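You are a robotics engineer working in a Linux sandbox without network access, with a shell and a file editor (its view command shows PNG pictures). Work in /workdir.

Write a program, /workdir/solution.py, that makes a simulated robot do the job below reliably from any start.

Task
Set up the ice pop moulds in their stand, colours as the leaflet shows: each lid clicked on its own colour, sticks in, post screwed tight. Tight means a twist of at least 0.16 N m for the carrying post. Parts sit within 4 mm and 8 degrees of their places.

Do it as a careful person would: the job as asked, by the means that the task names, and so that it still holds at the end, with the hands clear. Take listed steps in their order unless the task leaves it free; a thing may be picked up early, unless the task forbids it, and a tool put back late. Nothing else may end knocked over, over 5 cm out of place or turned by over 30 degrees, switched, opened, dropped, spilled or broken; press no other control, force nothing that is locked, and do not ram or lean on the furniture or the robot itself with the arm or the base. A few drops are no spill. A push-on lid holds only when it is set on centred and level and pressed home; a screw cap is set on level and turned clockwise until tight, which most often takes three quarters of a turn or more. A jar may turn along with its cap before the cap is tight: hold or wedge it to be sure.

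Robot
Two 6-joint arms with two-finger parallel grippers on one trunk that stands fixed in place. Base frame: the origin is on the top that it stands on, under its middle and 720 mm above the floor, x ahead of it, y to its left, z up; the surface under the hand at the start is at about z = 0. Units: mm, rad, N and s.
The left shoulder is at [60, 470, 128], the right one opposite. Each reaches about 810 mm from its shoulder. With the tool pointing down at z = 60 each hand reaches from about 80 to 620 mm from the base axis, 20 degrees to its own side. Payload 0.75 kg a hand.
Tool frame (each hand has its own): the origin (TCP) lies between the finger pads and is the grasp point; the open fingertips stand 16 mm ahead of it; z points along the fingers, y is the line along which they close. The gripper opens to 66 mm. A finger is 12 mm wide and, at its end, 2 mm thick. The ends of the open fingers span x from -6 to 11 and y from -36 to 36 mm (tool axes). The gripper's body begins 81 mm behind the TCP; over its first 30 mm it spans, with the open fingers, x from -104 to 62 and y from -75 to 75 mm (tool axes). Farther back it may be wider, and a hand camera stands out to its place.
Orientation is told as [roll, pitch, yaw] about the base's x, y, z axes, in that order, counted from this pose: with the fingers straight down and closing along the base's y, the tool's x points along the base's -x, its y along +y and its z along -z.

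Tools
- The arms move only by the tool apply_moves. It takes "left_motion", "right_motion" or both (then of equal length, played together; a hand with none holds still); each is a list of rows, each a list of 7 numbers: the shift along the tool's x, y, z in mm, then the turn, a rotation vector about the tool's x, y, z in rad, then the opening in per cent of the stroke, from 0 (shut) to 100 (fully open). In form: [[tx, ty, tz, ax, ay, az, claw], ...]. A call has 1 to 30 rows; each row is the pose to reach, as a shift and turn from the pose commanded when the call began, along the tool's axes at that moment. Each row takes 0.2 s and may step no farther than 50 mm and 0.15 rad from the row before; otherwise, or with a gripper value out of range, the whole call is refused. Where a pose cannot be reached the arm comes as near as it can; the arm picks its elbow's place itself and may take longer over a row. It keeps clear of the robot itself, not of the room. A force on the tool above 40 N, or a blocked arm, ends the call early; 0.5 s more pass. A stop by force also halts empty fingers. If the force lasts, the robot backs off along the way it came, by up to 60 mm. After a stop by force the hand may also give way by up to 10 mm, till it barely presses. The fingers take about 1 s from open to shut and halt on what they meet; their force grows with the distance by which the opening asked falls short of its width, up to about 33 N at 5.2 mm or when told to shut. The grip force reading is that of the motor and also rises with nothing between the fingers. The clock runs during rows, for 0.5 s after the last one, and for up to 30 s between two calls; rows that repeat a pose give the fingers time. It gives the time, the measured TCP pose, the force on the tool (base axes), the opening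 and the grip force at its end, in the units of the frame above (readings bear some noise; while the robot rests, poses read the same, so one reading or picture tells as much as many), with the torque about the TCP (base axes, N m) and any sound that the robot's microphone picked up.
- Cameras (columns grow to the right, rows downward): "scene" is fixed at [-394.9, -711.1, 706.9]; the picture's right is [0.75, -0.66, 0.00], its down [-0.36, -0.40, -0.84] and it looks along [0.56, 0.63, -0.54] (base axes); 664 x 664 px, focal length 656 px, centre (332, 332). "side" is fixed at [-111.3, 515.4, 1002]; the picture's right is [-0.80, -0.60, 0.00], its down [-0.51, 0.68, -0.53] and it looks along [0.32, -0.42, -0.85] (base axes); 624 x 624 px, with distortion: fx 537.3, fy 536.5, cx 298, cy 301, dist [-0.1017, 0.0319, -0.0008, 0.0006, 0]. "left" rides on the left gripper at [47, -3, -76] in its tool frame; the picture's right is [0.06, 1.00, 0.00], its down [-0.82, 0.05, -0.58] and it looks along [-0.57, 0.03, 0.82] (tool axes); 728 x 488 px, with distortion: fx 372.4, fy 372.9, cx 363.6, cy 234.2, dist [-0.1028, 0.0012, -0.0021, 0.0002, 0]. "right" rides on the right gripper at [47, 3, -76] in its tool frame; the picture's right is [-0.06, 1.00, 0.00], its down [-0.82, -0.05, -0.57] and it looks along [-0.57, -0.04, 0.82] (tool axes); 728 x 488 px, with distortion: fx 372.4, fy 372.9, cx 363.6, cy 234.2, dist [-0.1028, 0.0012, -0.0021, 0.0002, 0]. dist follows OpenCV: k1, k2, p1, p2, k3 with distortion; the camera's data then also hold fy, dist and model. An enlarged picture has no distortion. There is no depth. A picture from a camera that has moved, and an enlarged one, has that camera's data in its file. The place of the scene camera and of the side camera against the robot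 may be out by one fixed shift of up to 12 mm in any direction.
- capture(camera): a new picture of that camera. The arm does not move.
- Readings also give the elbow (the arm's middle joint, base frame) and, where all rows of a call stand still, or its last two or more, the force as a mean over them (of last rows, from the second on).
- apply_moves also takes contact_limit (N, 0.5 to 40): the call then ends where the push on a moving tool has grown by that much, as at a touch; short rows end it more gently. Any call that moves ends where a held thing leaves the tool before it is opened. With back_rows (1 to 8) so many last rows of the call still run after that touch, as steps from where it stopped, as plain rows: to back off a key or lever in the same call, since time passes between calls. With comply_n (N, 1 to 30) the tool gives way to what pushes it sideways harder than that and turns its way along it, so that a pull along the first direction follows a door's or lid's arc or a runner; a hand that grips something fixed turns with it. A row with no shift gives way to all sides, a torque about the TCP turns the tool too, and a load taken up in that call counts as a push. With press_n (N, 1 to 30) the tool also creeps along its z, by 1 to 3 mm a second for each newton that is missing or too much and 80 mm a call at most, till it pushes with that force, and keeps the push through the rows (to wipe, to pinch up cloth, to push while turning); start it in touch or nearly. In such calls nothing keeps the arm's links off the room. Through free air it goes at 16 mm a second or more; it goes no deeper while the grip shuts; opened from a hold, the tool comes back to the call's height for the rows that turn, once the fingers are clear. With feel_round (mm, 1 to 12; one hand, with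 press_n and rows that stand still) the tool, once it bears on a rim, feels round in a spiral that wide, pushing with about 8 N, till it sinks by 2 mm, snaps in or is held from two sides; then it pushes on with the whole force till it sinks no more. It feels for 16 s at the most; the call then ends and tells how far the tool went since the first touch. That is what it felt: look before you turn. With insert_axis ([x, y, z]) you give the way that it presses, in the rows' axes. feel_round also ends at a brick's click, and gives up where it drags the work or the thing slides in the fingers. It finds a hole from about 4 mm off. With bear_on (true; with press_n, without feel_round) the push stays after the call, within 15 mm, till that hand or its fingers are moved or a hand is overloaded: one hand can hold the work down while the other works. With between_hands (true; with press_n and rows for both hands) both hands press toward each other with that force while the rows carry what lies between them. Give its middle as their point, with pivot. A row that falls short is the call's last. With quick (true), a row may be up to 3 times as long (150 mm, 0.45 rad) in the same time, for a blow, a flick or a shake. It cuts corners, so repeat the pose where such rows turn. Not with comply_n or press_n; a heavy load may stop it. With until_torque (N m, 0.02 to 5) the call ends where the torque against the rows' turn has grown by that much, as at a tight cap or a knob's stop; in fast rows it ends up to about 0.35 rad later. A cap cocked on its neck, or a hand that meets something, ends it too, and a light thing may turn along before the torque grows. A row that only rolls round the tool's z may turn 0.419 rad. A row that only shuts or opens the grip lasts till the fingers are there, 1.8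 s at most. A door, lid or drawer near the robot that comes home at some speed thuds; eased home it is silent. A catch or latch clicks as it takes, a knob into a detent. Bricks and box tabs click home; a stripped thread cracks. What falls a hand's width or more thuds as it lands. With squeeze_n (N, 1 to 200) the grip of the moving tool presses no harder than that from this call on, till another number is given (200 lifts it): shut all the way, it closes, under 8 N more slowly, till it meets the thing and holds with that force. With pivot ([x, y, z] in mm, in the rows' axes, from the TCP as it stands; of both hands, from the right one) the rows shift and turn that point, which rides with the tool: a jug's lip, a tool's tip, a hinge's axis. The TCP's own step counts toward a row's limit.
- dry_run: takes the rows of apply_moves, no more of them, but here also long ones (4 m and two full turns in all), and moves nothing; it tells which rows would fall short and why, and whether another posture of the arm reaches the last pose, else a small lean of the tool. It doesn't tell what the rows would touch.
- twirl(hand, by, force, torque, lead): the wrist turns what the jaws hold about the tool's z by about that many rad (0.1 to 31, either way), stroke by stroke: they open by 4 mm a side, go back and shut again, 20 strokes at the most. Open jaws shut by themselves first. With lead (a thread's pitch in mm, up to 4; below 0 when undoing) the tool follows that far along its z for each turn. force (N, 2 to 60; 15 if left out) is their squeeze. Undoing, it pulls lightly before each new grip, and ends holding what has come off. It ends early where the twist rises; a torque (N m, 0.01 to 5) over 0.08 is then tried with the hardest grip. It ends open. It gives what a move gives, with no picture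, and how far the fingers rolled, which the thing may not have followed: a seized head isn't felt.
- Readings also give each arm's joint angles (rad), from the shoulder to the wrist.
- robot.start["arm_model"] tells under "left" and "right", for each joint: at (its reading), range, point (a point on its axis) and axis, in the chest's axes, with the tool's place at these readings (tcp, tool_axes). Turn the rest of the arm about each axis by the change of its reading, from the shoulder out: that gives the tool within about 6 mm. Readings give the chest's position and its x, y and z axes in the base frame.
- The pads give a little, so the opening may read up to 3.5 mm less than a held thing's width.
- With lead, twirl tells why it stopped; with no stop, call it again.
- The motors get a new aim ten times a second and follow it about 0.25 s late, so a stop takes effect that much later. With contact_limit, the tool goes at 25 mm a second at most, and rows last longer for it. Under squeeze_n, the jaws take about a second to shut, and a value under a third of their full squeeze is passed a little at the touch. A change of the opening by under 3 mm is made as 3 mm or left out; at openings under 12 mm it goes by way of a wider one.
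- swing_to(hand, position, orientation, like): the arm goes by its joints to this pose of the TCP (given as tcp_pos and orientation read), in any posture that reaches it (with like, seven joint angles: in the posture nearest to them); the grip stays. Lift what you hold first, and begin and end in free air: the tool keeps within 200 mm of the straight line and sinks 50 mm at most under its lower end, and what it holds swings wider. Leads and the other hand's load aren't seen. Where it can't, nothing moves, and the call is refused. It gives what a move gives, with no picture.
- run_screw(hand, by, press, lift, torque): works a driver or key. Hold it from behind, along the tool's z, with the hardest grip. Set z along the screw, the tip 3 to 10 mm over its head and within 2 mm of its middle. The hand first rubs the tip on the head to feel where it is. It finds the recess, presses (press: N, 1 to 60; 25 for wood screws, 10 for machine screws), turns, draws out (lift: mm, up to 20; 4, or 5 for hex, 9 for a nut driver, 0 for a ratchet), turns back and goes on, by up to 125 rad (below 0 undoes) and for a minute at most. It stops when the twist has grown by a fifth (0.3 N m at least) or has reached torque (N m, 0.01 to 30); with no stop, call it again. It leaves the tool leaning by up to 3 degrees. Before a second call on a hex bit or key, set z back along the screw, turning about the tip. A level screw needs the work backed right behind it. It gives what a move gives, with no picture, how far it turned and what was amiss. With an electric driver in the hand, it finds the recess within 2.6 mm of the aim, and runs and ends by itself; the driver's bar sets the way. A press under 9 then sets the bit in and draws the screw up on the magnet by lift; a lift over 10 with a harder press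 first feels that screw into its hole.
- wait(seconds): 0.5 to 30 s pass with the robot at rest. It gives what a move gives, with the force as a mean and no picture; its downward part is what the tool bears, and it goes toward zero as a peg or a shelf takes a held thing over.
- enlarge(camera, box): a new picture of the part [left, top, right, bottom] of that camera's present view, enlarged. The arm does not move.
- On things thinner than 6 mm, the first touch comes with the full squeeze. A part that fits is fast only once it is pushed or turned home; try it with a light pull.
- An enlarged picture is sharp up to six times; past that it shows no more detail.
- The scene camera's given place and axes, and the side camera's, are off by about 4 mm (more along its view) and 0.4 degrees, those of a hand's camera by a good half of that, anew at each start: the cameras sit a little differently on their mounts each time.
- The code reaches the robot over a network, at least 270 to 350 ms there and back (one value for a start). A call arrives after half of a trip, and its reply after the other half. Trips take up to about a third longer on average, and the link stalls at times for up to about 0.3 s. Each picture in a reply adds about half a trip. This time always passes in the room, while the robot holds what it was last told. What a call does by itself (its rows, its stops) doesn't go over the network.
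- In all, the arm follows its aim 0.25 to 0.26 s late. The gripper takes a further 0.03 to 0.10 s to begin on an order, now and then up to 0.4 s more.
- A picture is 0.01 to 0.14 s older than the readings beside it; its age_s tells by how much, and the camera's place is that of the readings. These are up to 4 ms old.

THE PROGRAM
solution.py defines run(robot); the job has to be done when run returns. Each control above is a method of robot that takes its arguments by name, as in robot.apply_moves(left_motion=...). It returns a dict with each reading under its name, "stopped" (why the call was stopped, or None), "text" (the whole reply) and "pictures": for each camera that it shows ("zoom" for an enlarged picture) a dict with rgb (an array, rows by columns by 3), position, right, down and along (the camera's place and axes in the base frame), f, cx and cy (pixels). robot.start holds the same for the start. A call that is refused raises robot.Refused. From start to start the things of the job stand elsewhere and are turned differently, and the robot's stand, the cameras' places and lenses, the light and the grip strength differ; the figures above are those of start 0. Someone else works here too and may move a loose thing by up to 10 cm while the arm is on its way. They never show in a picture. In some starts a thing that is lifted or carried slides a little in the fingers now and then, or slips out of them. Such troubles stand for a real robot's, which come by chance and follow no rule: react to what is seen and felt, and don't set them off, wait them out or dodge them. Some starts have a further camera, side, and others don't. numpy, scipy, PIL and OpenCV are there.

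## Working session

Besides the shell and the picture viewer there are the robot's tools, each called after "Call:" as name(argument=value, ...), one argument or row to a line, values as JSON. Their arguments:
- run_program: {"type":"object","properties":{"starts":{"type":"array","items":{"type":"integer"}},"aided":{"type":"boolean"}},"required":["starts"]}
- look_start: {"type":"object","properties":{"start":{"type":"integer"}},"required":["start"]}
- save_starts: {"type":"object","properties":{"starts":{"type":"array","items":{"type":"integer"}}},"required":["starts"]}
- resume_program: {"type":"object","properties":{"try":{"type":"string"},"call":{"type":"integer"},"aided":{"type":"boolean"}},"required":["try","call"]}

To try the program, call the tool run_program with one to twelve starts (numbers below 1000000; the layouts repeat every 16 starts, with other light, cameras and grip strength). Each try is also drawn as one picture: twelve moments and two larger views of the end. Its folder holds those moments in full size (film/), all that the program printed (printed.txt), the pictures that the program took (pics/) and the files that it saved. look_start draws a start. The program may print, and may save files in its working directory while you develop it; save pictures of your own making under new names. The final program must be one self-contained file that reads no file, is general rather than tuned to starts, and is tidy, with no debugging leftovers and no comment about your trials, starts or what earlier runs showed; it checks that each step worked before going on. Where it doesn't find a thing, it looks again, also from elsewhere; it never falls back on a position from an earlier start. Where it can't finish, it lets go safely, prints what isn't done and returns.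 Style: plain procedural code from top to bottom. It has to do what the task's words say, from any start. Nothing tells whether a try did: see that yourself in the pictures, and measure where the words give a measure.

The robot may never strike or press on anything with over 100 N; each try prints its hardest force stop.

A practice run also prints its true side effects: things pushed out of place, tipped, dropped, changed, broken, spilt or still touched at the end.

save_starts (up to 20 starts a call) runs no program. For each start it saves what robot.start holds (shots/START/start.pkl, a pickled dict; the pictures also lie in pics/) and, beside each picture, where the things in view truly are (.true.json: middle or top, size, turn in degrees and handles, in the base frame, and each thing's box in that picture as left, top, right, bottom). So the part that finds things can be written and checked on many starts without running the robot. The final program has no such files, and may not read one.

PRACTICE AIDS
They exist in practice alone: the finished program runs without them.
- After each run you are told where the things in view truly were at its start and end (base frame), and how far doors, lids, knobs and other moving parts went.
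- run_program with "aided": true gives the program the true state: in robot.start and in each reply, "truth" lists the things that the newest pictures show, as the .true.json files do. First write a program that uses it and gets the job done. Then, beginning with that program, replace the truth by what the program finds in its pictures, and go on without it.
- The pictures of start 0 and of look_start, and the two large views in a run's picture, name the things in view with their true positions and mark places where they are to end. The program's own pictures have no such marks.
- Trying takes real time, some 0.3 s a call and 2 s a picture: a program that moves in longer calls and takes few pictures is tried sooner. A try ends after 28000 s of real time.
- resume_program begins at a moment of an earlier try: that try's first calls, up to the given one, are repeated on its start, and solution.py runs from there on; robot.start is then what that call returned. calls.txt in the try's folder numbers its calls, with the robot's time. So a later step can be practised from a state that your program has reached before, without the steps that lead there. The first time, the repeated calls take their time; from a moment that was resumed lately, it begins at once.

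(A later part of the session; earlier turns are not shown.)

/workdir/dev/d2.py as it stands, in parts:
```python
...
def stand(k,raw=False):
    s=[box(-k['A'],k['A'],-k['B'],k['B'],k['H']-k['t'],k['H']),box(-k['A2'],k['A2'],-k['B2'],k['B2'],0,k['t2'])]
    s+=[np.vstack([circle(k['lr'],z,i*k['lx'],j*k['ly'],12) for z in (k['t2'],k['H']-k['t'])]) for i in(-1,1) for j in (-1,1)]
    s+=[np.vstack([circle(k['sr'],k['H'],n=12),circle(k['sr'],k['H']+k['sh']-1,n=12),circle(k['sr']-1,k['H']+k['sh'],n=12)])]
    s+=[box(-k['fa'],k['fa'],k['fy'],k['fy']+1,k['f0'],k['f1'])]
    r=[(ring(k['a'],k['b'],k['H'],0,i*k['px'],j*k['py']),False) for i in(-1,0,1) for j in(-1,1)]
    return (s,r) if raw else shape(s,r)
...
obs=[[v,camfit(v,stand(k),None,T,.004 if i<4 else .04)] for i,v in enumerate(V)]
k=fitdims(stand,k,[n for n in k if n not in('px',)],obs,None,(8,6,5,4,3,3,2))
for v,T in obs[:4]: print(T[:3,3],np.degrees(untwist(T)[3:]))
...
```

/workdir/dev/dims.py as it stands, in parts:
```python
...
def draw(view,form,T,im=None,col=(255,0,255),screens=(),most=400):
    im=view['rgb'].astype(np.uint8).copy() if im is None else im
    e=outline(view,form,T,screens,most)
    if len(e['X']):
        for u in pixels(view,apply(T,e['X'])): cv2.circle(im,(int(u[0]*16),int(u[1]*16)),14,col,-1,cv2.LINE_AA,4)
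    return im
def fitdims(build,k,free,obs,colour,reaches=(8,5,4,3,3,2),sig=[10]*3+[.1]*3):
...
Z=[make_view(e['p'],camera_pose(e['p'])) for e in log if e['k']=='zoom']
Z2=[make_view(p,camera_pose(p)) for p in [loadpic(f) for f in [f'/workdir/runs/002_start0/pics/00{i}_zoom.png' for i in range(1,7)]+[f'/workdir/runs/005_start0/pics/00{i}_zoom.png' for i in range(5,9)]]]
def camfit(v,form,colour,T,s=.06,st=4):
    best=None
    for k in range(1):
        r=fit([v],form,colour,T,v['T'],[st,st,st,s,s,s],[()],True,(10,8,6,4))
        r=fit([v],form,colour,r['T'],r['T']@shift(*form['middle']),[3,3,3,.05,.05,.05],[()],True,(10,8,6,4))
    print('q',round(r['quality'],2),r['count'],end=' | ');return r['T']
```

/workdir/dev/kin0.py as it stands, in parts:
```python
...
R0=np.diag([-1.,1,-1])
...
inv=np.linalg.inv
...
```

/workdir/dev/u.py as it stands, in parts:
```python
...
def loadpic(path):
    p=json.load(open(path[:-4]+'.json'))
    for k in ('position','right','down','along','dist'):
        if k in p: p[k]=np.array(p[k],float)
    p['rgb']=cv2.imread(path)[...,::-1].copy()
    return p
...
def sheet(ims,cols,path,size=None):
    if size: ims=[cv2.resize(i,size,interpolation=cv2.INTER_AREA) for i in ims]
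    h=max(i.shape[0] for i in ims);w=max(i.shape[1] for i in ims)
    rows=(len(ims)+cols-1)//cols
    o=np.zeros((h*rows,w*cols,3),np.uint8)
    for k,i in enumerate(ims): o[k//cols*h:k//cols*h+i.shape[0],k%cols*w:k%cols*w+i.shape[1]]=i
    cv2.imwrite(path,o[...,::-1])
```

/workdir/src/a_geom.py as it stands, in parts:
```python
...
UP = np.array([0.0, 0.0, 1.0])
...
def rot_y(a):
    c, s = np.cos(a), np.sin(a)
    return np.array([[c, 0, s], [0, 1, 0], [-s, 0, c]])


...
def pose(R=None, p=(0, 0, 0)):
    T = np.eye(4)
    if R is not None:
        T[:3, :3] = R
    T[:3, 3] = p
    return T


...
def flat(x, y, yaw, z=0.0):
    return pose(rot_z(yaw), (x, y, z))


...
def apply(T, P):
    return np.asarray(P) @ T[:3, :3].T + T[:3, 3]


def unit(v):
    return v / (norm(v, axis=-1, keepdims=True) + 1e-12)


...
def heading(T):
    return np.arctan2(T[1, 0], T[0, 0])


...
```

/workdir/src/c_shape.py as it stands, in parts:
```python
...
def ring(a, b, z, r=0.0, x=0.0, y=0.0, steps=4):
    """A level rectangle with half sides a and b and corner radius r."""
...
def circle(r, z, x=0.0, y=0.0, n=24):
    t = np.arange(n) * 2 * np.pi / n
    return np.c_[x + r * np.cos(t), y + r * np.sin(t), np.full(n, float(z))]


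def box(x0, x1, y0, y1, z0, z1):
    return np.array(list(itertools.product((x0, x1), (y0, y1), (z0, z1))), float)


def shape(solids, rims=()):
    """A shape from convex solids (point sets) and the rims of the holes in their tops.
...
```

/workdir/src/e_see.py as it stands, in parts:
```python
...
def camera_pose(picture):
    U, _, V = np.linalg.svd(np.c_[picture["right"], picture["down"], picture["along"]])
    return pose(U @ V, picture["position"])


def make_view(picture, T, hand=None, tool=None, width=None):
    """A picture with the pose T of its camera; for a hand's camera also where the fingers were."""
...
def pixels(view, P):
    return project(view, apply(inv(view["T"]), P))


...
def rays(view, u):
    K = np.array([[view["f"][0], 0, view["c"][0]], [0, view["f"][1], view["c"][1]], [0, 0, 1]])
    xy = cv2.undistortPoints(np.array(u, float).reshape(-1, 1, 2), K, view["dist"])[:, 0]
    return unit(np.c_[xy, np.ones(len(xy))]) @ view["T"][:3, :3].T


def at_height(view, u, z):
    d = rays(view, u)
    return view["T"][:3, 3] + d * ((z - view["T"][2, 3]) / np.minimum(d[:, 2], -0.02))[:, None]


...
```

View /workdir/v/a.png

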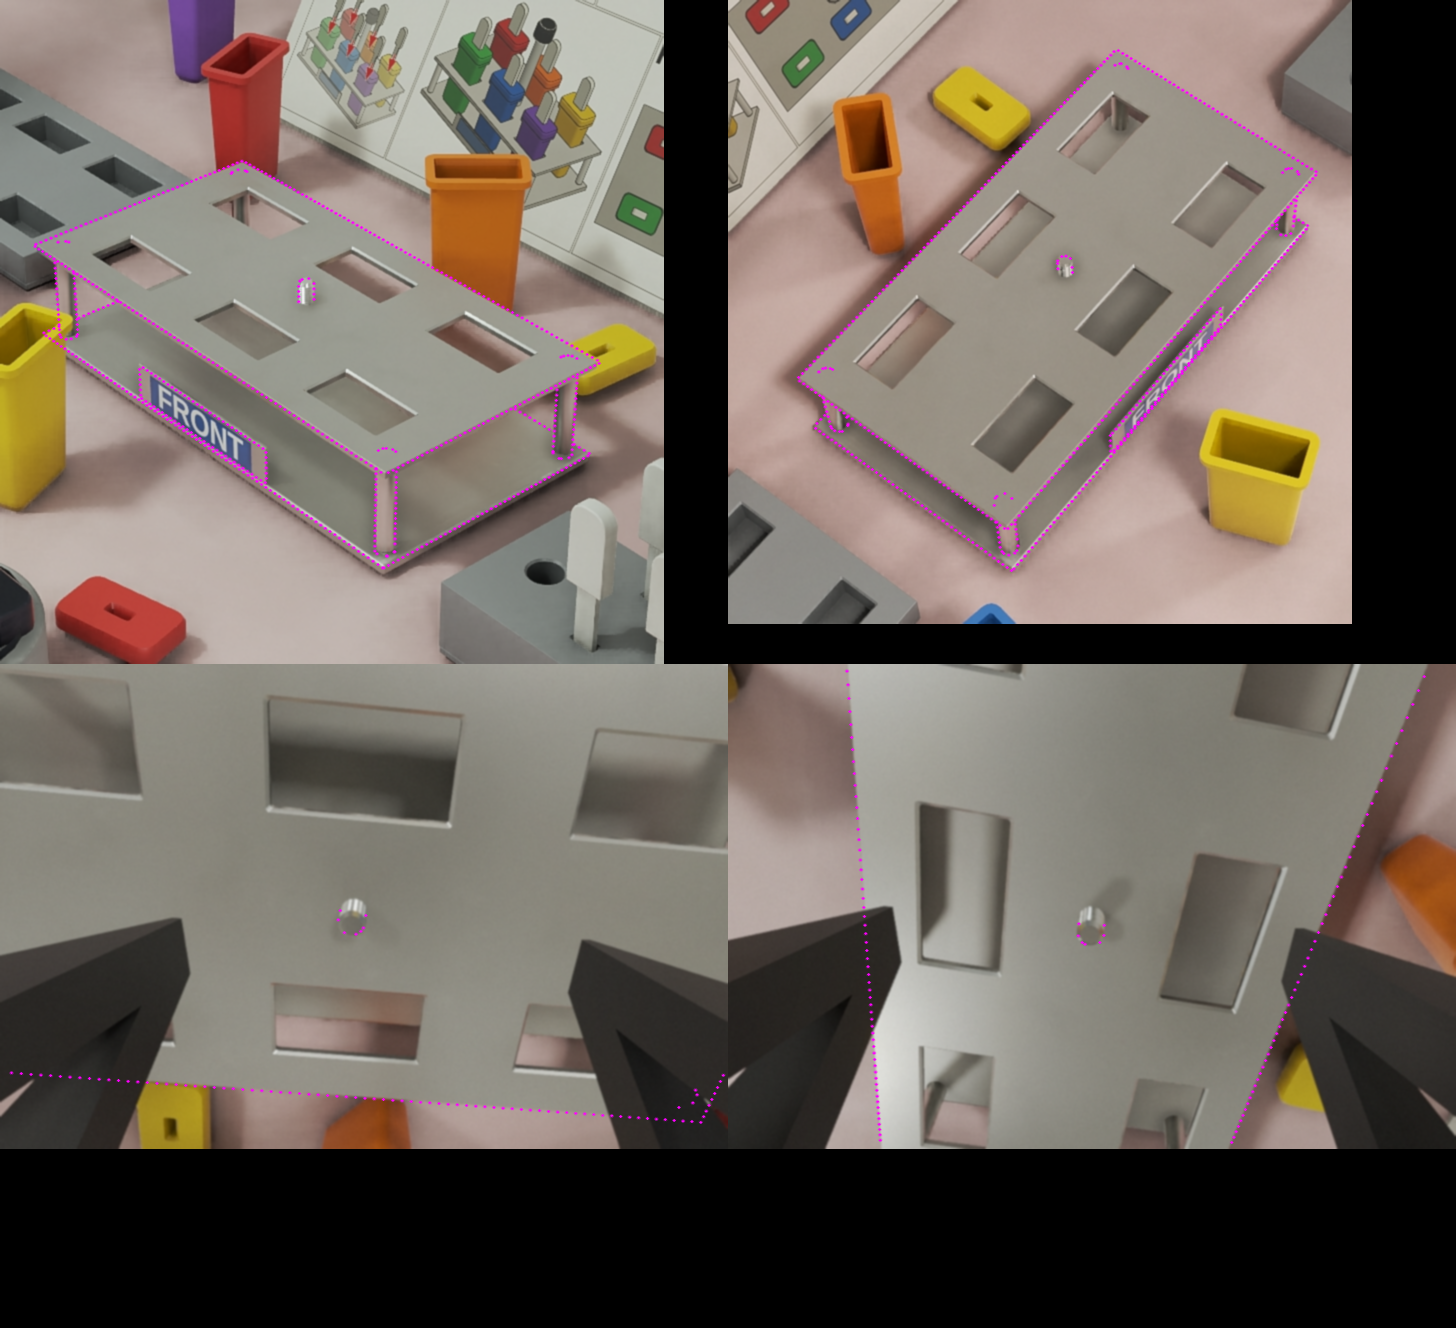

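```bash
cd /workdir; cat > dev/s1.py <<'E'
exec(open('/workdir/dev/dims.py').read())
U=lambda v:v['rgb'].astype(np.uint8)
a=loadpic('runs/005_start0/pics/005_zoom.png')['rgb']
raw=[e['p']['rgb'] for e in log if e['k']=='zoom']
c=lambda im,x,y,w,h,s:cv2.resize(im[y:y+h,x:x+w],None,fx=s,fy=s,interpolation=cv2.INTER_CUBIC)
sheet([c(a,290,360,190,220,3),c(a,420,290,190,220,3),c(raw[21],170,100,330,380,1.73)],3,'/workdir/v/a.png')
E
python dev/s1.py
```

```text
(no output)
```

View /workdir/v/a.png

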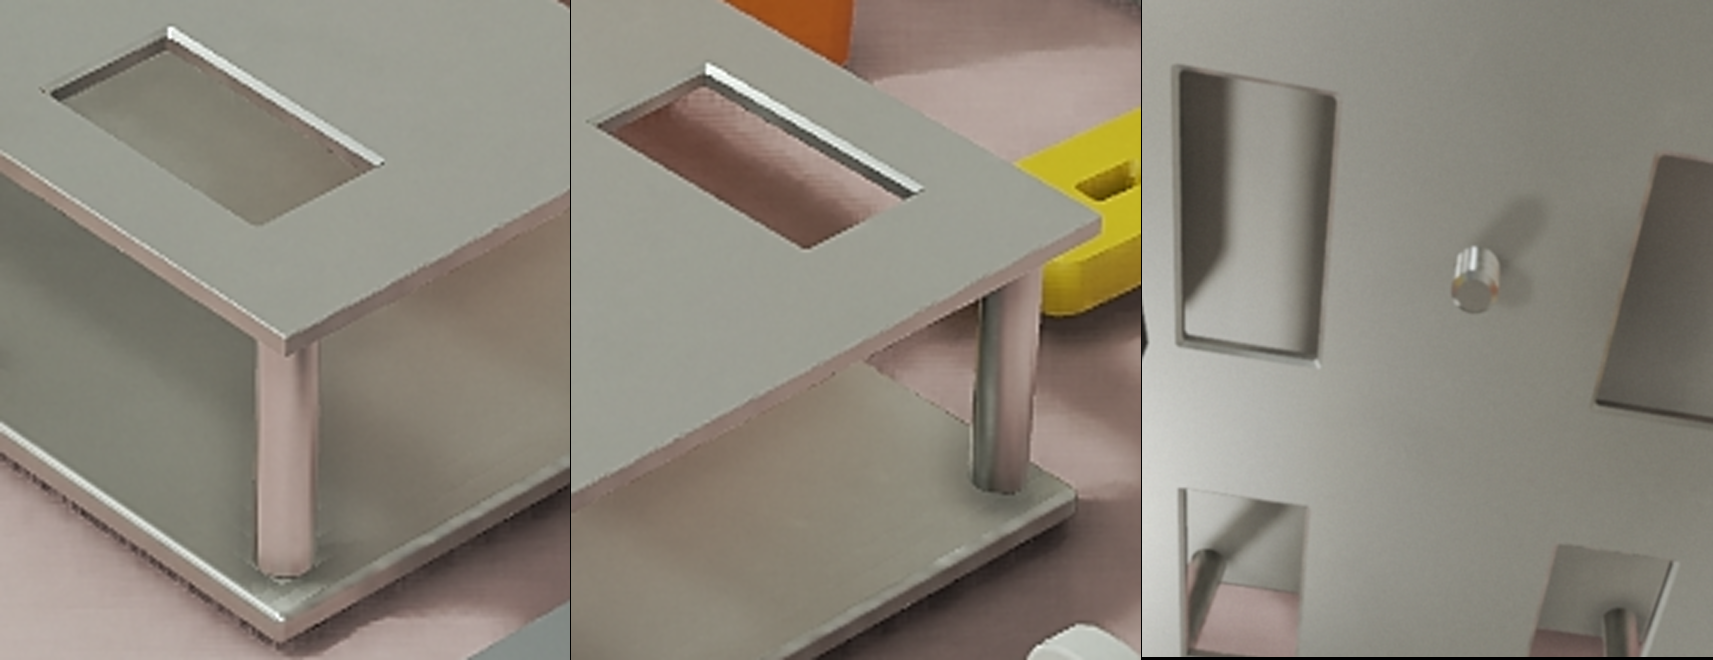

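```bash
cd /workdir; sed -i "s/^k=dict(A=135.*/k=dict(A=135,B=70,H=59,t=.3,A2=134.5,B2=69.5,t2=5,lr=5,lx=125,ly=60,sr=4,sh=12,a=25.5,b=13.3,px=84.5,py=40,fa=49,fy=68,f0=6,f1=25)/; s/n not in('px',)/n not in('A','t','t2')/; s/k\['B2'\],0,k\['t2'\]/k['B2'],k['t2']-.3,k['t2']/; s/k\['t2'\],k\['H'\]-k\['t'\])/k['t2'],k['H']-3)/" dev/d2.py; python dev/d2.py &
cat > dev/d3.py <<'E'
exec(open('/workdir/dev/dims.py').read())
import json
tr=json.load(open('shots/0/pics/000_scene.true.json'))
S=[t for t in (tr if isinstance(tr,list) else tr['things']) if 'stick' in t['name']];print([(t['centre'],t['yaw']) for t in S])
def stickp(k,x=0,y=0,z=0):
    a,b=k['a'],k['b'];t=np.linspace(0,np.pi/2,5)
    top=np.array([(s*(a-k['r']+k['r']*np.cos(u)),j*b,108-k['r']+k['r']*np.sin(u)) for s in(-1,1) for j in(-1,1) for u in t])
    h=np.vstack([ring(a-k['c'],b,k['h']),ring(a,b,k['h']+k['c2']),top])
    bl=box(-k['ba'],k['ba'],-k['bb'],k['bb'],0,k['h'])
    return [h+[x,y,z],bl+[x,y,z]]
def block(k,raw=False):
    s=[box(k['x0'],k['x1'],-k['B'],k['B'],0,k['H'])]
    for i in(-1,0,1):
        for j in(-1,1): s+=stickp(k,i*k['px'],j*k['py'],7)
    r=[(circle(k['hr'],k['H'],k['hx'],0,12),True)]
    return (s,r) if raw else shape(s,r)
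k=dict(x0=-100,x1=70,B=42,H=40,px=45,py=22,hr=9,hx=-78,a=10,b=4,r=9,c=1.5,c2=2,h=62,ba=6,bb=1.5)
c=np.mean([t['centre'] for t in S],0);T=flat(c[0],c[1],np.radians(-91))
V=[Z2[8],Z2[4]]+Z[4:10]
obs=[[v,camfit(v,block(k),None,T,.004 if i<2 else .05)] for i,v in enumerate(V)]
k=fitdims(block,k,[n for n in k if n not in('px',)],obs,None,(14,12,10,8,6,5,4,3,3,2))
sheet([draw(v,block(k),T,most=900) for v,T in obs[:6]],3,'v/b.png',(620,520))
E
python dev/d3.py; wait
```

```text
[([248.0, -193.0, 61.0], -90.0), ([247.0, -238.0, 61.0], -90.0), ([247.0, -283.0, 61.0], -90.0), ([204.0, -192.0, 61.0], -90.0), ([203.0, -237.0, 61.0], -90.0), ([203.0, -282.0, 61.0], -90.0)]
q 0.48 84 | q 0.61 110 | q 0.47 84 | q 0.49 62 | q 0.39 70 | q 0.69 86 | q 0.69 96 | q 0.58 92 | {'x0': -98.17, 'x1': 75.05, 'B': 39.84, 'H': 42.22, 'px': 45.0, 'py': 21.97, 'hr': 8.28, 'hx': -76.46, 'a': 9.77, 'b': 3.86, 'r': 8.28, 'c': 1.32, 'c2': -0.93, 'h': 66.97, 'ba': 5.35, 'bb': 1.49} med 0.34462356348318834
q 0.81 166 | q 0.82 164 | q 0.84 174 | q 0.8 160 | q 0.62 43 | q 0.82 54 | q 0.75 77 | q 0.7 96 | q 0.73 90 | q 0.87 108 | q 0.84 92 | q 0.85 98 | q 0.82 84 | q 0.85 98 | q 0.69 72 | q 0.71 81 | {'A': 135.0, 'B': 70.13, 'H': 59.24, 't': 0.3, 'A2': 134.51, 'B2': 67.84, 't2': 5.0, 'lr': 4.72, 'lx': 124.7, 'ly': 60.07, 'sr': 3.85, 'sh': 12.36, 'a': 25.09, 'b': 13.3, 'px': 84.77, 'py': 40.06, 'fa': 45.71, 'fy': 66.22, 'f0': 3.89, 'f1': 21.21} med 0.2368174070592793
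[281.44  76.12   7.6 ] [ 0.39 -0.07 90.06]
[281.37  73.22  -2.8 ] [-0.55 -0.19 89.89]
[281.03  75.65   7.91] [ 0.44  0.01 90.04]
[281.14  73.14  -2.93] [-0.31  0.13 89.85]
```

View /workdir/v/b.png

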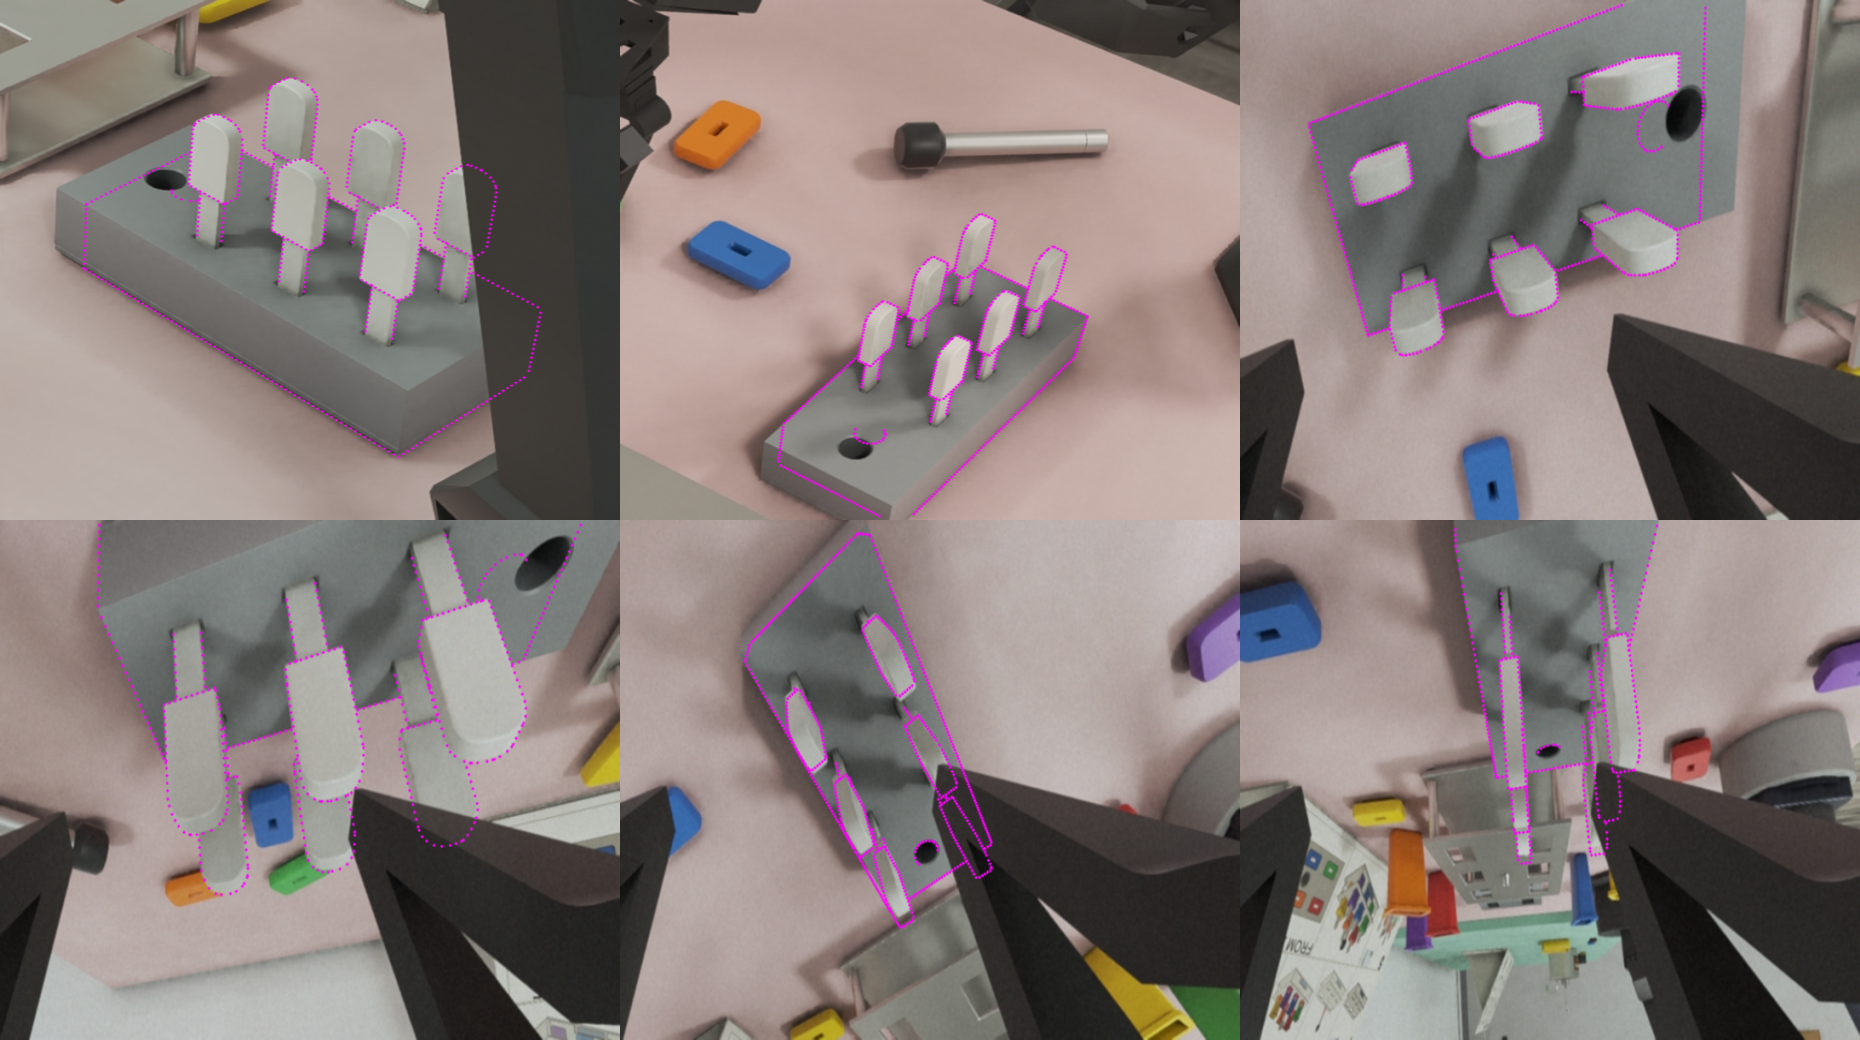

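```bash
cd /workdir; sed -i "s/^k=dict(x0=-100.*/k=dict(x0=-110,x1=75,B=40,H=42,px=45,py=22,hr=8.6,hx=-86,a=10,b=4,r=8.5,c=0.01,c2=.01,h=67,ba=5.5,bb=1.5)/; s/n not in('px',)/n not in('px','c','c2')/; s/(14,12,10,8,6,5,4,3,3,2)/(8,6,5,4,3,3,2)/" dev/d3.py; python dev/d3.py &
cat > dev/d4.py <<'E'
exec(open('/workdir/dev/dims.py').read())
def post(k,raw=False):
    s=[np.vstack([circle(k['r'],z,n=16) for z in(0,k['h'])]),
       np.vstack([circle(k['R0'],k['h'],n=16),circle(k['R'],k['h1'],n=16),circle(k['R'],k['h2'],n=16),circle(k['R1'],k['L'],n=16)])]
    return (s,[]) if raw else shape(s)
k=dict(r=8,h=100,R0=11,R=15,h1=105,h2=121,R1=11,L=126)
v=Z2[4]
a=at_height(v,[[(1108-620)*624/620,141*624/520]],8)[0];b=at_height(v,[[(895-620)*624/620,144*624/520]],15)[0];print(a,b,norm(a-b))
z=unit(b-a);x=unit(np.cross(UP,z));T=pose(np.c_[x,np.cross(z,x),z],a)
V=[Z2[4],Z2[5],Z[15],Z[13]]
obs=[[v,camfit(v,post(k),None,T,.006 if i<2 else .05)] for i,v in enumerate(V)]
k=fitdims(post,k,[n for n in k if n not in('r',)],obs,None,(8,6,5,4,3,3,2))
for v,T in obs: print(T[:3,3],T[:3,2])
ims=[draw(v,post(k),T,most=200) for v,T in obs]
def crop(im,v,T):
    u=pixels(v,apply(T,[0,0,63])).astype(int);x0,y0=max(0,u[0]-150),max(0,u[1]-130)
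    return cv2.resize(im[y0:y0+260,x0:x0+300],None,fx=2,fy=2)
sheet([crop(ims[i],*obs[i]) for i in range(2)]+ims[2:],2,'v/b.png')
E
python dev/d4.py > v/d4.txt; wait; python dev/d4.py
```

```text
[([248.0, -193.0, 61.0], -90.0), ([247.0, -238.0, 61.0], -90.0), ([247.0, -283.0, 61.0], -90.0), ([204.0, -192.0, 61.0], -90.0), ([203.0, -237.0, 61.0], -90.0), ([203.0, -282.0, 61.0], -90.0)]
q 0.62 104 | q 0.86 144 | q 0.83 147 | q 0.78 102 | q 0.75 136 | q 0.84 98 | q 0.92 121 | q 0.81 127 | {'x0': -115.56, 'x1': 75.12, 'B': 40.03, 'H': 40.82, 'px': 45.0, 'py': 21.99, 'hr': 8.95, 'hx': -90.22, 'a': 9.77, 'b': 3.86, 'r': 9.68, 'c': 0.01, 'c2': 0.01, 'h': 65.02, 'ba': 5.34, 'bb': 1.49} med 0.2850318857369797
[ 274.6  -480.76    8.  ] [ 370.46 -395.28   15.  ] 128.6303682661081
q 0.95 169 | q 0.85 197 | q 0.39 73 | q 0.79 122 | {'r': 8.0, 'h': 97.05, 'R0': 6.82, 'R': 15.08, 'h1': 102.11, 'h2': 120.32, 'R1': 11.96, 'L': 124.14} med 0.1447145491639843
[ 276.67 -478.61    9.27] [0.74 0.67 0.04]
[ 273.4  -482.58   20.82] [0.73 0.69 0.04]
[ 291.17 -502.73    6.19] [0.63 0.77 0.07]
[ 276.46 -502.46    1.1 ] [0.67 0.74 0.08]
```

View /workdir/v/b.png

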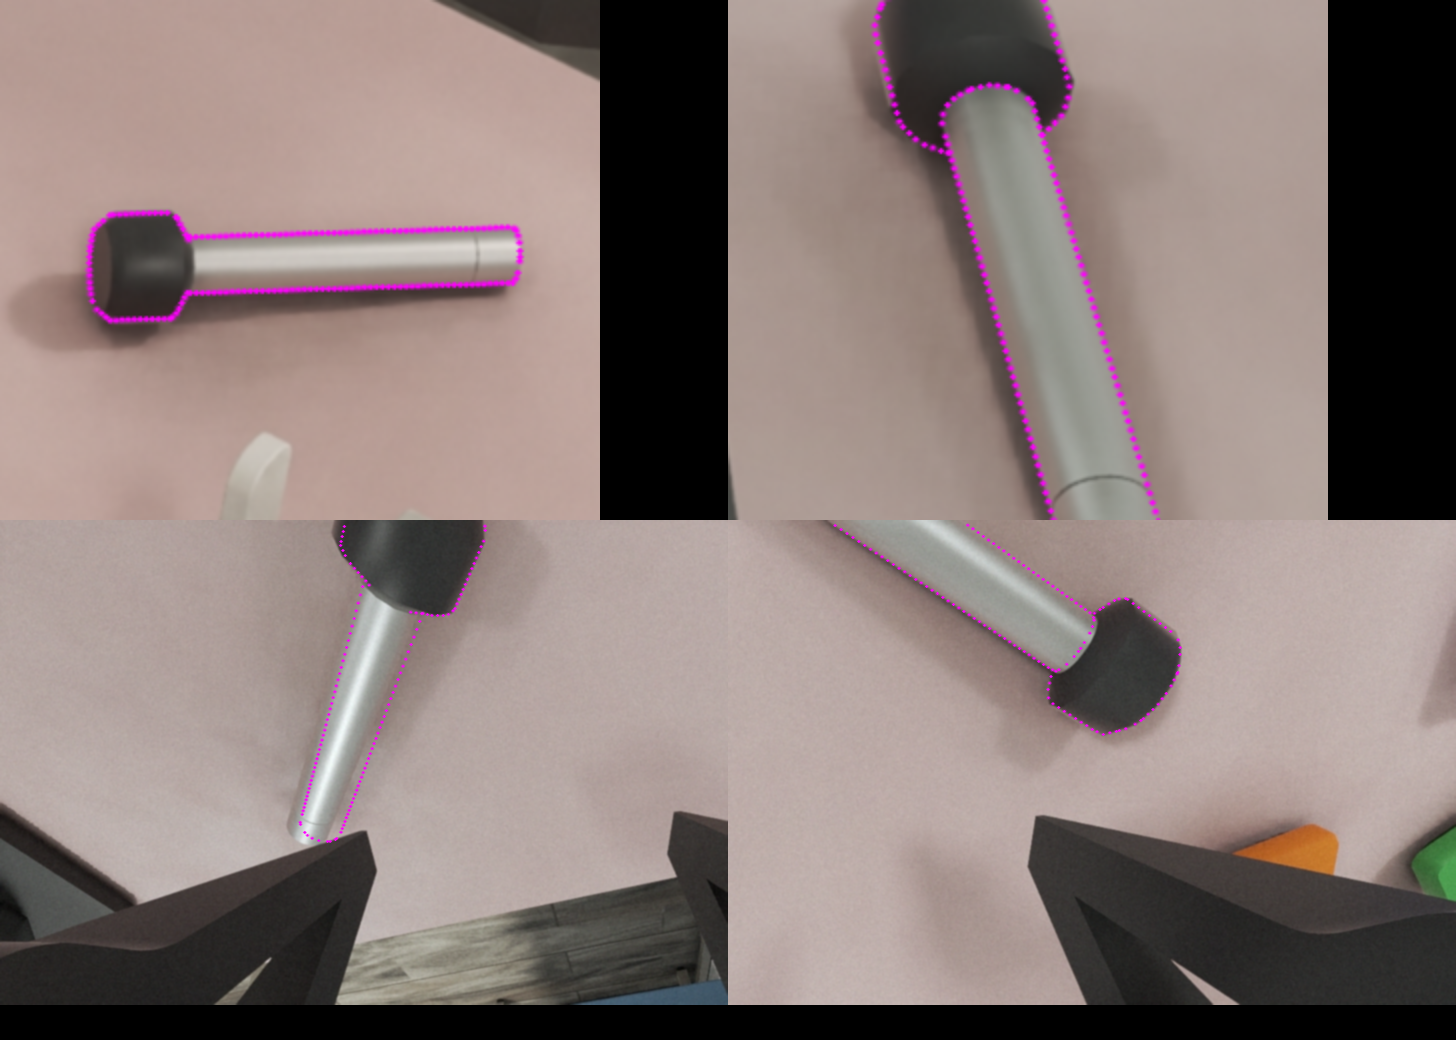

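```bash
cd /workdir; cat > dev/d5.py <<'E'
exec(open('/workdir/dev/dims.py').read())
def lid(k,raw=False):
    s=[np.vstack([ring(k['A']-k['d'],k['B']-k['d'],k['h'],k['r']-k['d']),ring(k['A'],k['B'],k['h']+k['d'],k['r']),ring(k['A'],k['B'],17-k['c2'],k['r']),ring(k['A']-k['c'],k['B']-k['c'],17,k['r']-k['c'])]),
       np.vstack([ring(k['pa']-1,k['pb']-1,0,2),ring(k['pa'],k['pb'],k['h'],2)])]
    r=[(ring(k['ia'],k['ib'],17,1,steps=2),False)]
    return (s,r) if raw else shape(s,r)
k=dict(A=28,h=7,B=16,r=6,c=1.5,c2=1.5,d=.3,ia=7.5,ib=3.4,pa=22.5,pb=10.5)
T=flat(459,-351,np.radians(-86))
import json
tr=json.load(open('shots/0/pics/000_scene.true.json'));tr={t['name']:t for t in (tr if isinstance(tr,list) else tr['things'])}
P=lambda n:flat(*tr[n]['centre'][:2],np.radians(tr[n]['yaw']))
obs=[[v,camfit(v,lid(k),'orange',T)] for v in Z[10:13]]+[[v,camfit(v,lid(k),'orange',T,.004,3)] for v in Z2[4:6]]
obs+=[[Z2[6],camfit(Z2[6],lid(k),'red',P('red lid'),.004,3)],[Z2[7],camfit(Z2[7],lid(k),'yellow',P('yellow lid'),.004,3)]]
k=fitdims(lid,k,['h','B','r','c','c2','ia','ib','pa','pb'],obs,None,(5,4,3,3,2))
ims=[draw(v,lid(k),T,most=150) for v,T in obs]
def crop(im,v,T):
    u=pixels(v,apply(T,[0,0,9])).astype(int);x0,y0=max(0,u[0]-90),max(0,u[1]-60)
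    return cv2.resize(im[y0:y0+120,x0:x0+180],None,fx=4,fy=4)
sheet(ims[:3]+[crop(v['rgb'].astype(np.uint8),v,T) for v,T in obs[4:]],3,'v/b.png',(600,400))
E
python dev/d5.py
```

```text
q 0.94 133 | q 0.52 76 | q 0.68 129 | q 1.0 106 | q 0.79 150 | q 0.99 131 | q 1.0 100 | {'A': 28.0, 'h': 6.64, 'B': 16.04, 'r': 6.25, 'c': 0.93, 'c2': 2.24, 'd': 0.3, 'ia': 7.4, 'ib': 3.46, 'pa': 24.97, 'pb': 7.8} med 0.11312198468306248
```

View /workdir/v/b.png

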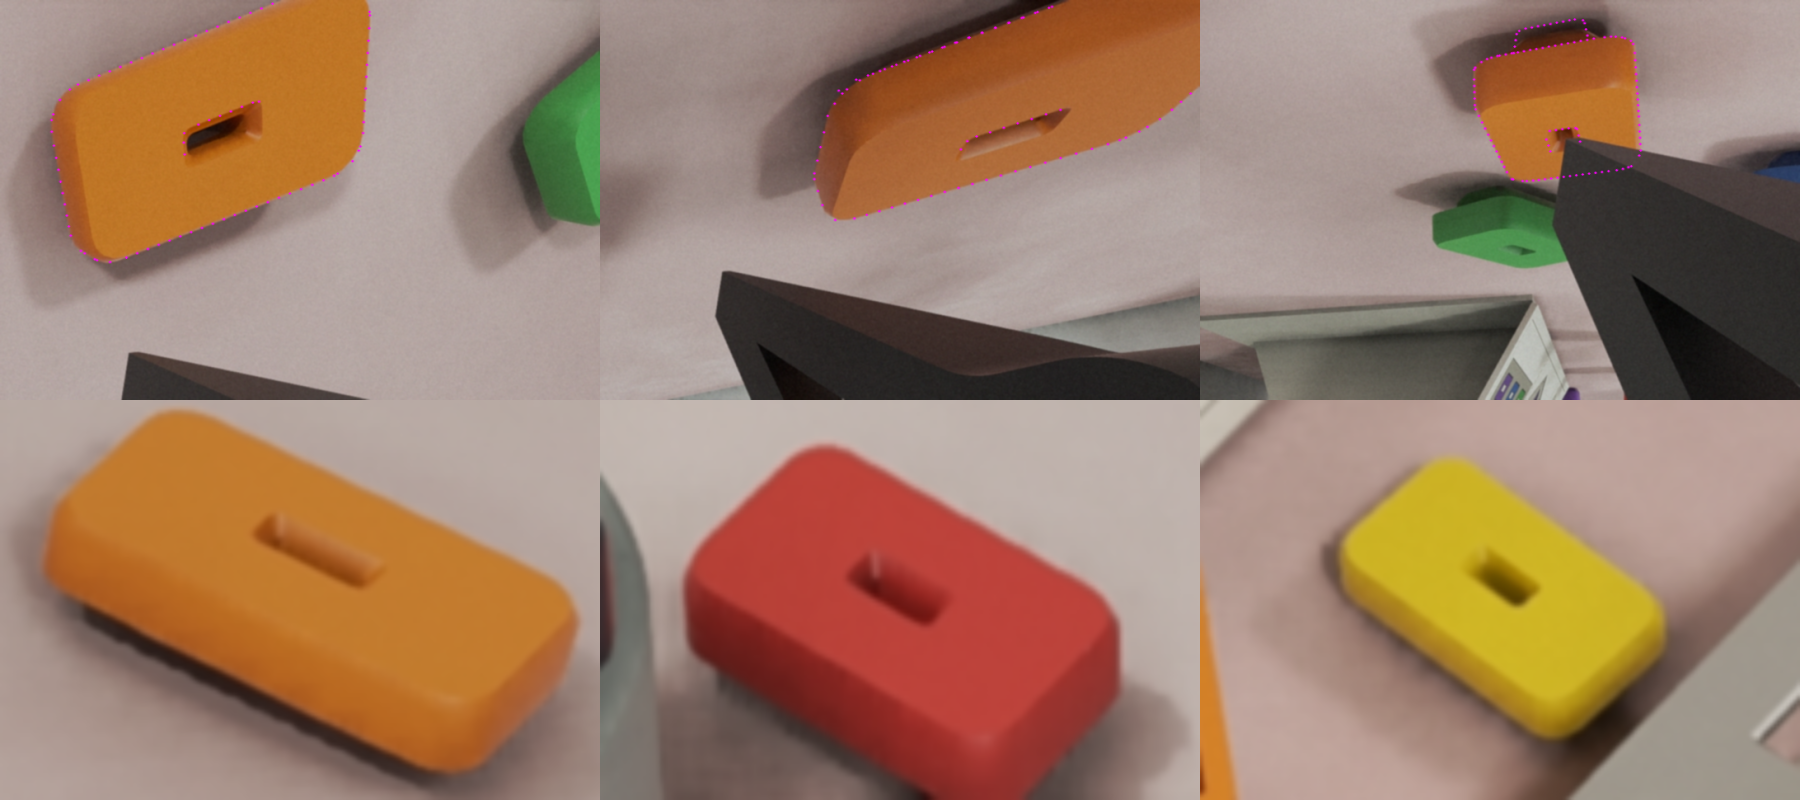

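```bash
cd /workdir; cat > dev/d6.py <<'E'
exec(open('/workdir/dev/dims.py').read())
v=Z2[9]
U=np.array([(37,333),(426,24),(581,297),(281,601)],float)
def f(x):
    T=flat(x[0],x[1],x[2],-2)@pose(rot_y(x[3]));P=np.array([(0,x[4],x[5]),(0,-x[4],x[5]),(0,-x[4],0),(0,x[4],0)])
    return (pixels(v,apply(T,P))-U).ravel()
r=least_squares(f,[480,100,0,.4,200,280]);print(r.x,np.degrees(r.x[2:4]),r.fun)
x=r.x;T=flat(x[0],x[1],x[2],-2)@pose(rot_y(x[3]))
def onplane(u):
    d=rays(v,[u])[0];o=v['T'][:3,3];n=T[:3,0];return apply(inv(T),o+d*((T[:3,3]-o)@n)/(d@n))
for n,u in dict(red=(1119,974),orange=(1149,945),yellow=(1179,917),green=(1141,1009),blue=(1170,980),purple=(1199,951),dot=(1160,963),a=(1092,977),b=(1183,889),c=(1222,948),d=(1133,1038)).items(): print(n,onplane(np.array(u)-664.))
print(apply(inv(flat(x[0],x[1],x[2])),at_height(v,[(795-664,1155-664)],-2)))
def tray(k,raw=False):
    s=[box(-k['A'],k['A'],-k['B'],k['B'],0,k['H'])]
    r=[(ring(k['a'],k['b'],k['H'],0,i*k['px'],j*k['py']),True) for i in(-1,0,1) for j in(-1,1)]
    return (s,r) if raw else shape(s,r)
s=make_view(*(lambda p:(p,camera_pose(p)))(loadpic('runs/005_start0/pics/004_side.png')))
s2=make_view(*(lambda p:(p,camera_pose(p)))(loadpic('runs/005_start0/pics/003_scene.png')))
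sheet([cv2.resize(s['rgb'][150:450,100:400].astype(np.uint8),None,fx=2.5,fy=2.5),Z[22]['rgb'].astype(np.uint8)],2,'v/b.png')
E
python dev/d6.py
```

```text
[476.51 126.13   0.02   0.51 209.65 302.11] [ 1.28 29.44] [ 0.58  0.06 -0.48 -0.31  0.44  0.15 -0.59  0.11]
red [ -0.   -83.48  85.8 ]
orange [   0.   -126.12   86.12]
yellow [   0.   -169.52   85.69]
green [  0.   -82.86  43.93]
blue [   0.   -125.46   44.36]
purple [   0.   -169.34   44.8 ]
dot [   0.   -125.97   64.7 ]
a [ -0.   -58.99 102.17]
b [   0.   -188.97  103.94]
c [  -0.   -193.59   29.37]
d [  0.   -59.32  27.96]
[[191.19 210.26  -2.  ]]
```

View /workdir/v/b.png

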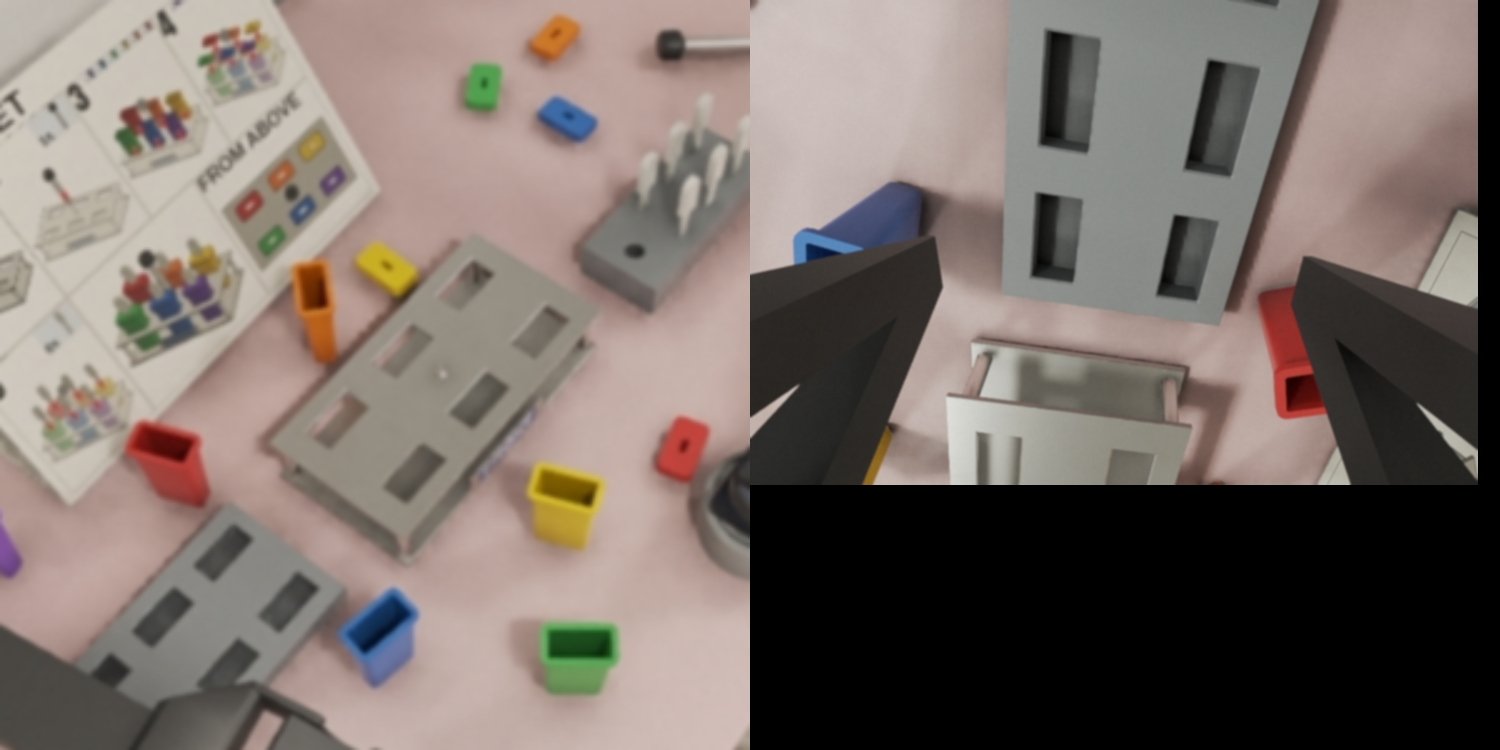

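```bash
cd /workdir; cat >> dev/d6.py <<'E'
a=at_height(s,np.array([(228,505),(346,590)])/2.5+[100,150],20);print(a,norm(a[0]-a[1]))
b=at_height(s,np.array([(222,552),(162,615),(288,602)])/2.5+[100,150],20);print(b)
d=unit(b[1]-b[0]);yaw=np.arctan2(d[1],d[0]);c=b[1]+(b[2]-b[0])/2
k=dict(A=107,B=55,H=20,a=23,b=11,px=norm(b[1]-b[0]),py=norm(b[2]-b[0])/2);T=flat(c[0],c[1],yaw)
obs=[[v,camfit(v,tray(k),None,T,.004 if i<2 else .05)] for i,v in enumerate([s,s2,Z[20],Z[22]])]
k=fitdims(tray,k,[n for n in k if n!='px'],obs,None,(10,8,6,5,4,3,2))
for v,T in obs: print(T[:3,3],np.degrees(heading(T)))
ims=[draw(v,tray(k),T) for v,T in obs]
sheet(ims[2:]+[loadpic('start0/pics/000_right.png')['rgb'],loadpic('shots/3/pics/000_left.png')['rgb']],2,'v/b.png')
E
python dev/d6.py | tail -12
```

```text
d [  0.   -59.32  27.96]
[[191.19 210.26  -2.  ]]
[[356.3  259.64  20.  ]
 [231.1  257.83  20.  ]] 125.20821244034762
[[331.41 293.47  20.  ]
 [331.96 362.01  20.  ]
 [260.7  293.29  20.  ]]
q 0.47 95 | q 0.64 83 | q 0.61 124 | q 0.48 71 | {'A': 105.71, 'B': 53.36, 'H': 15.58, 'a': 23.11, 'b': 9.38, 'px': 68.55, 'py': 32.34} med 0.15136340214252383
[288.52 362.96  10.24] 88.96892751090228
[271.4  324.89  41.78] 96.2943107693918
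[289.03 365.24  12.21] 88.84427046185785
[298.03 372.13  14.38] 89.01767240653317
```

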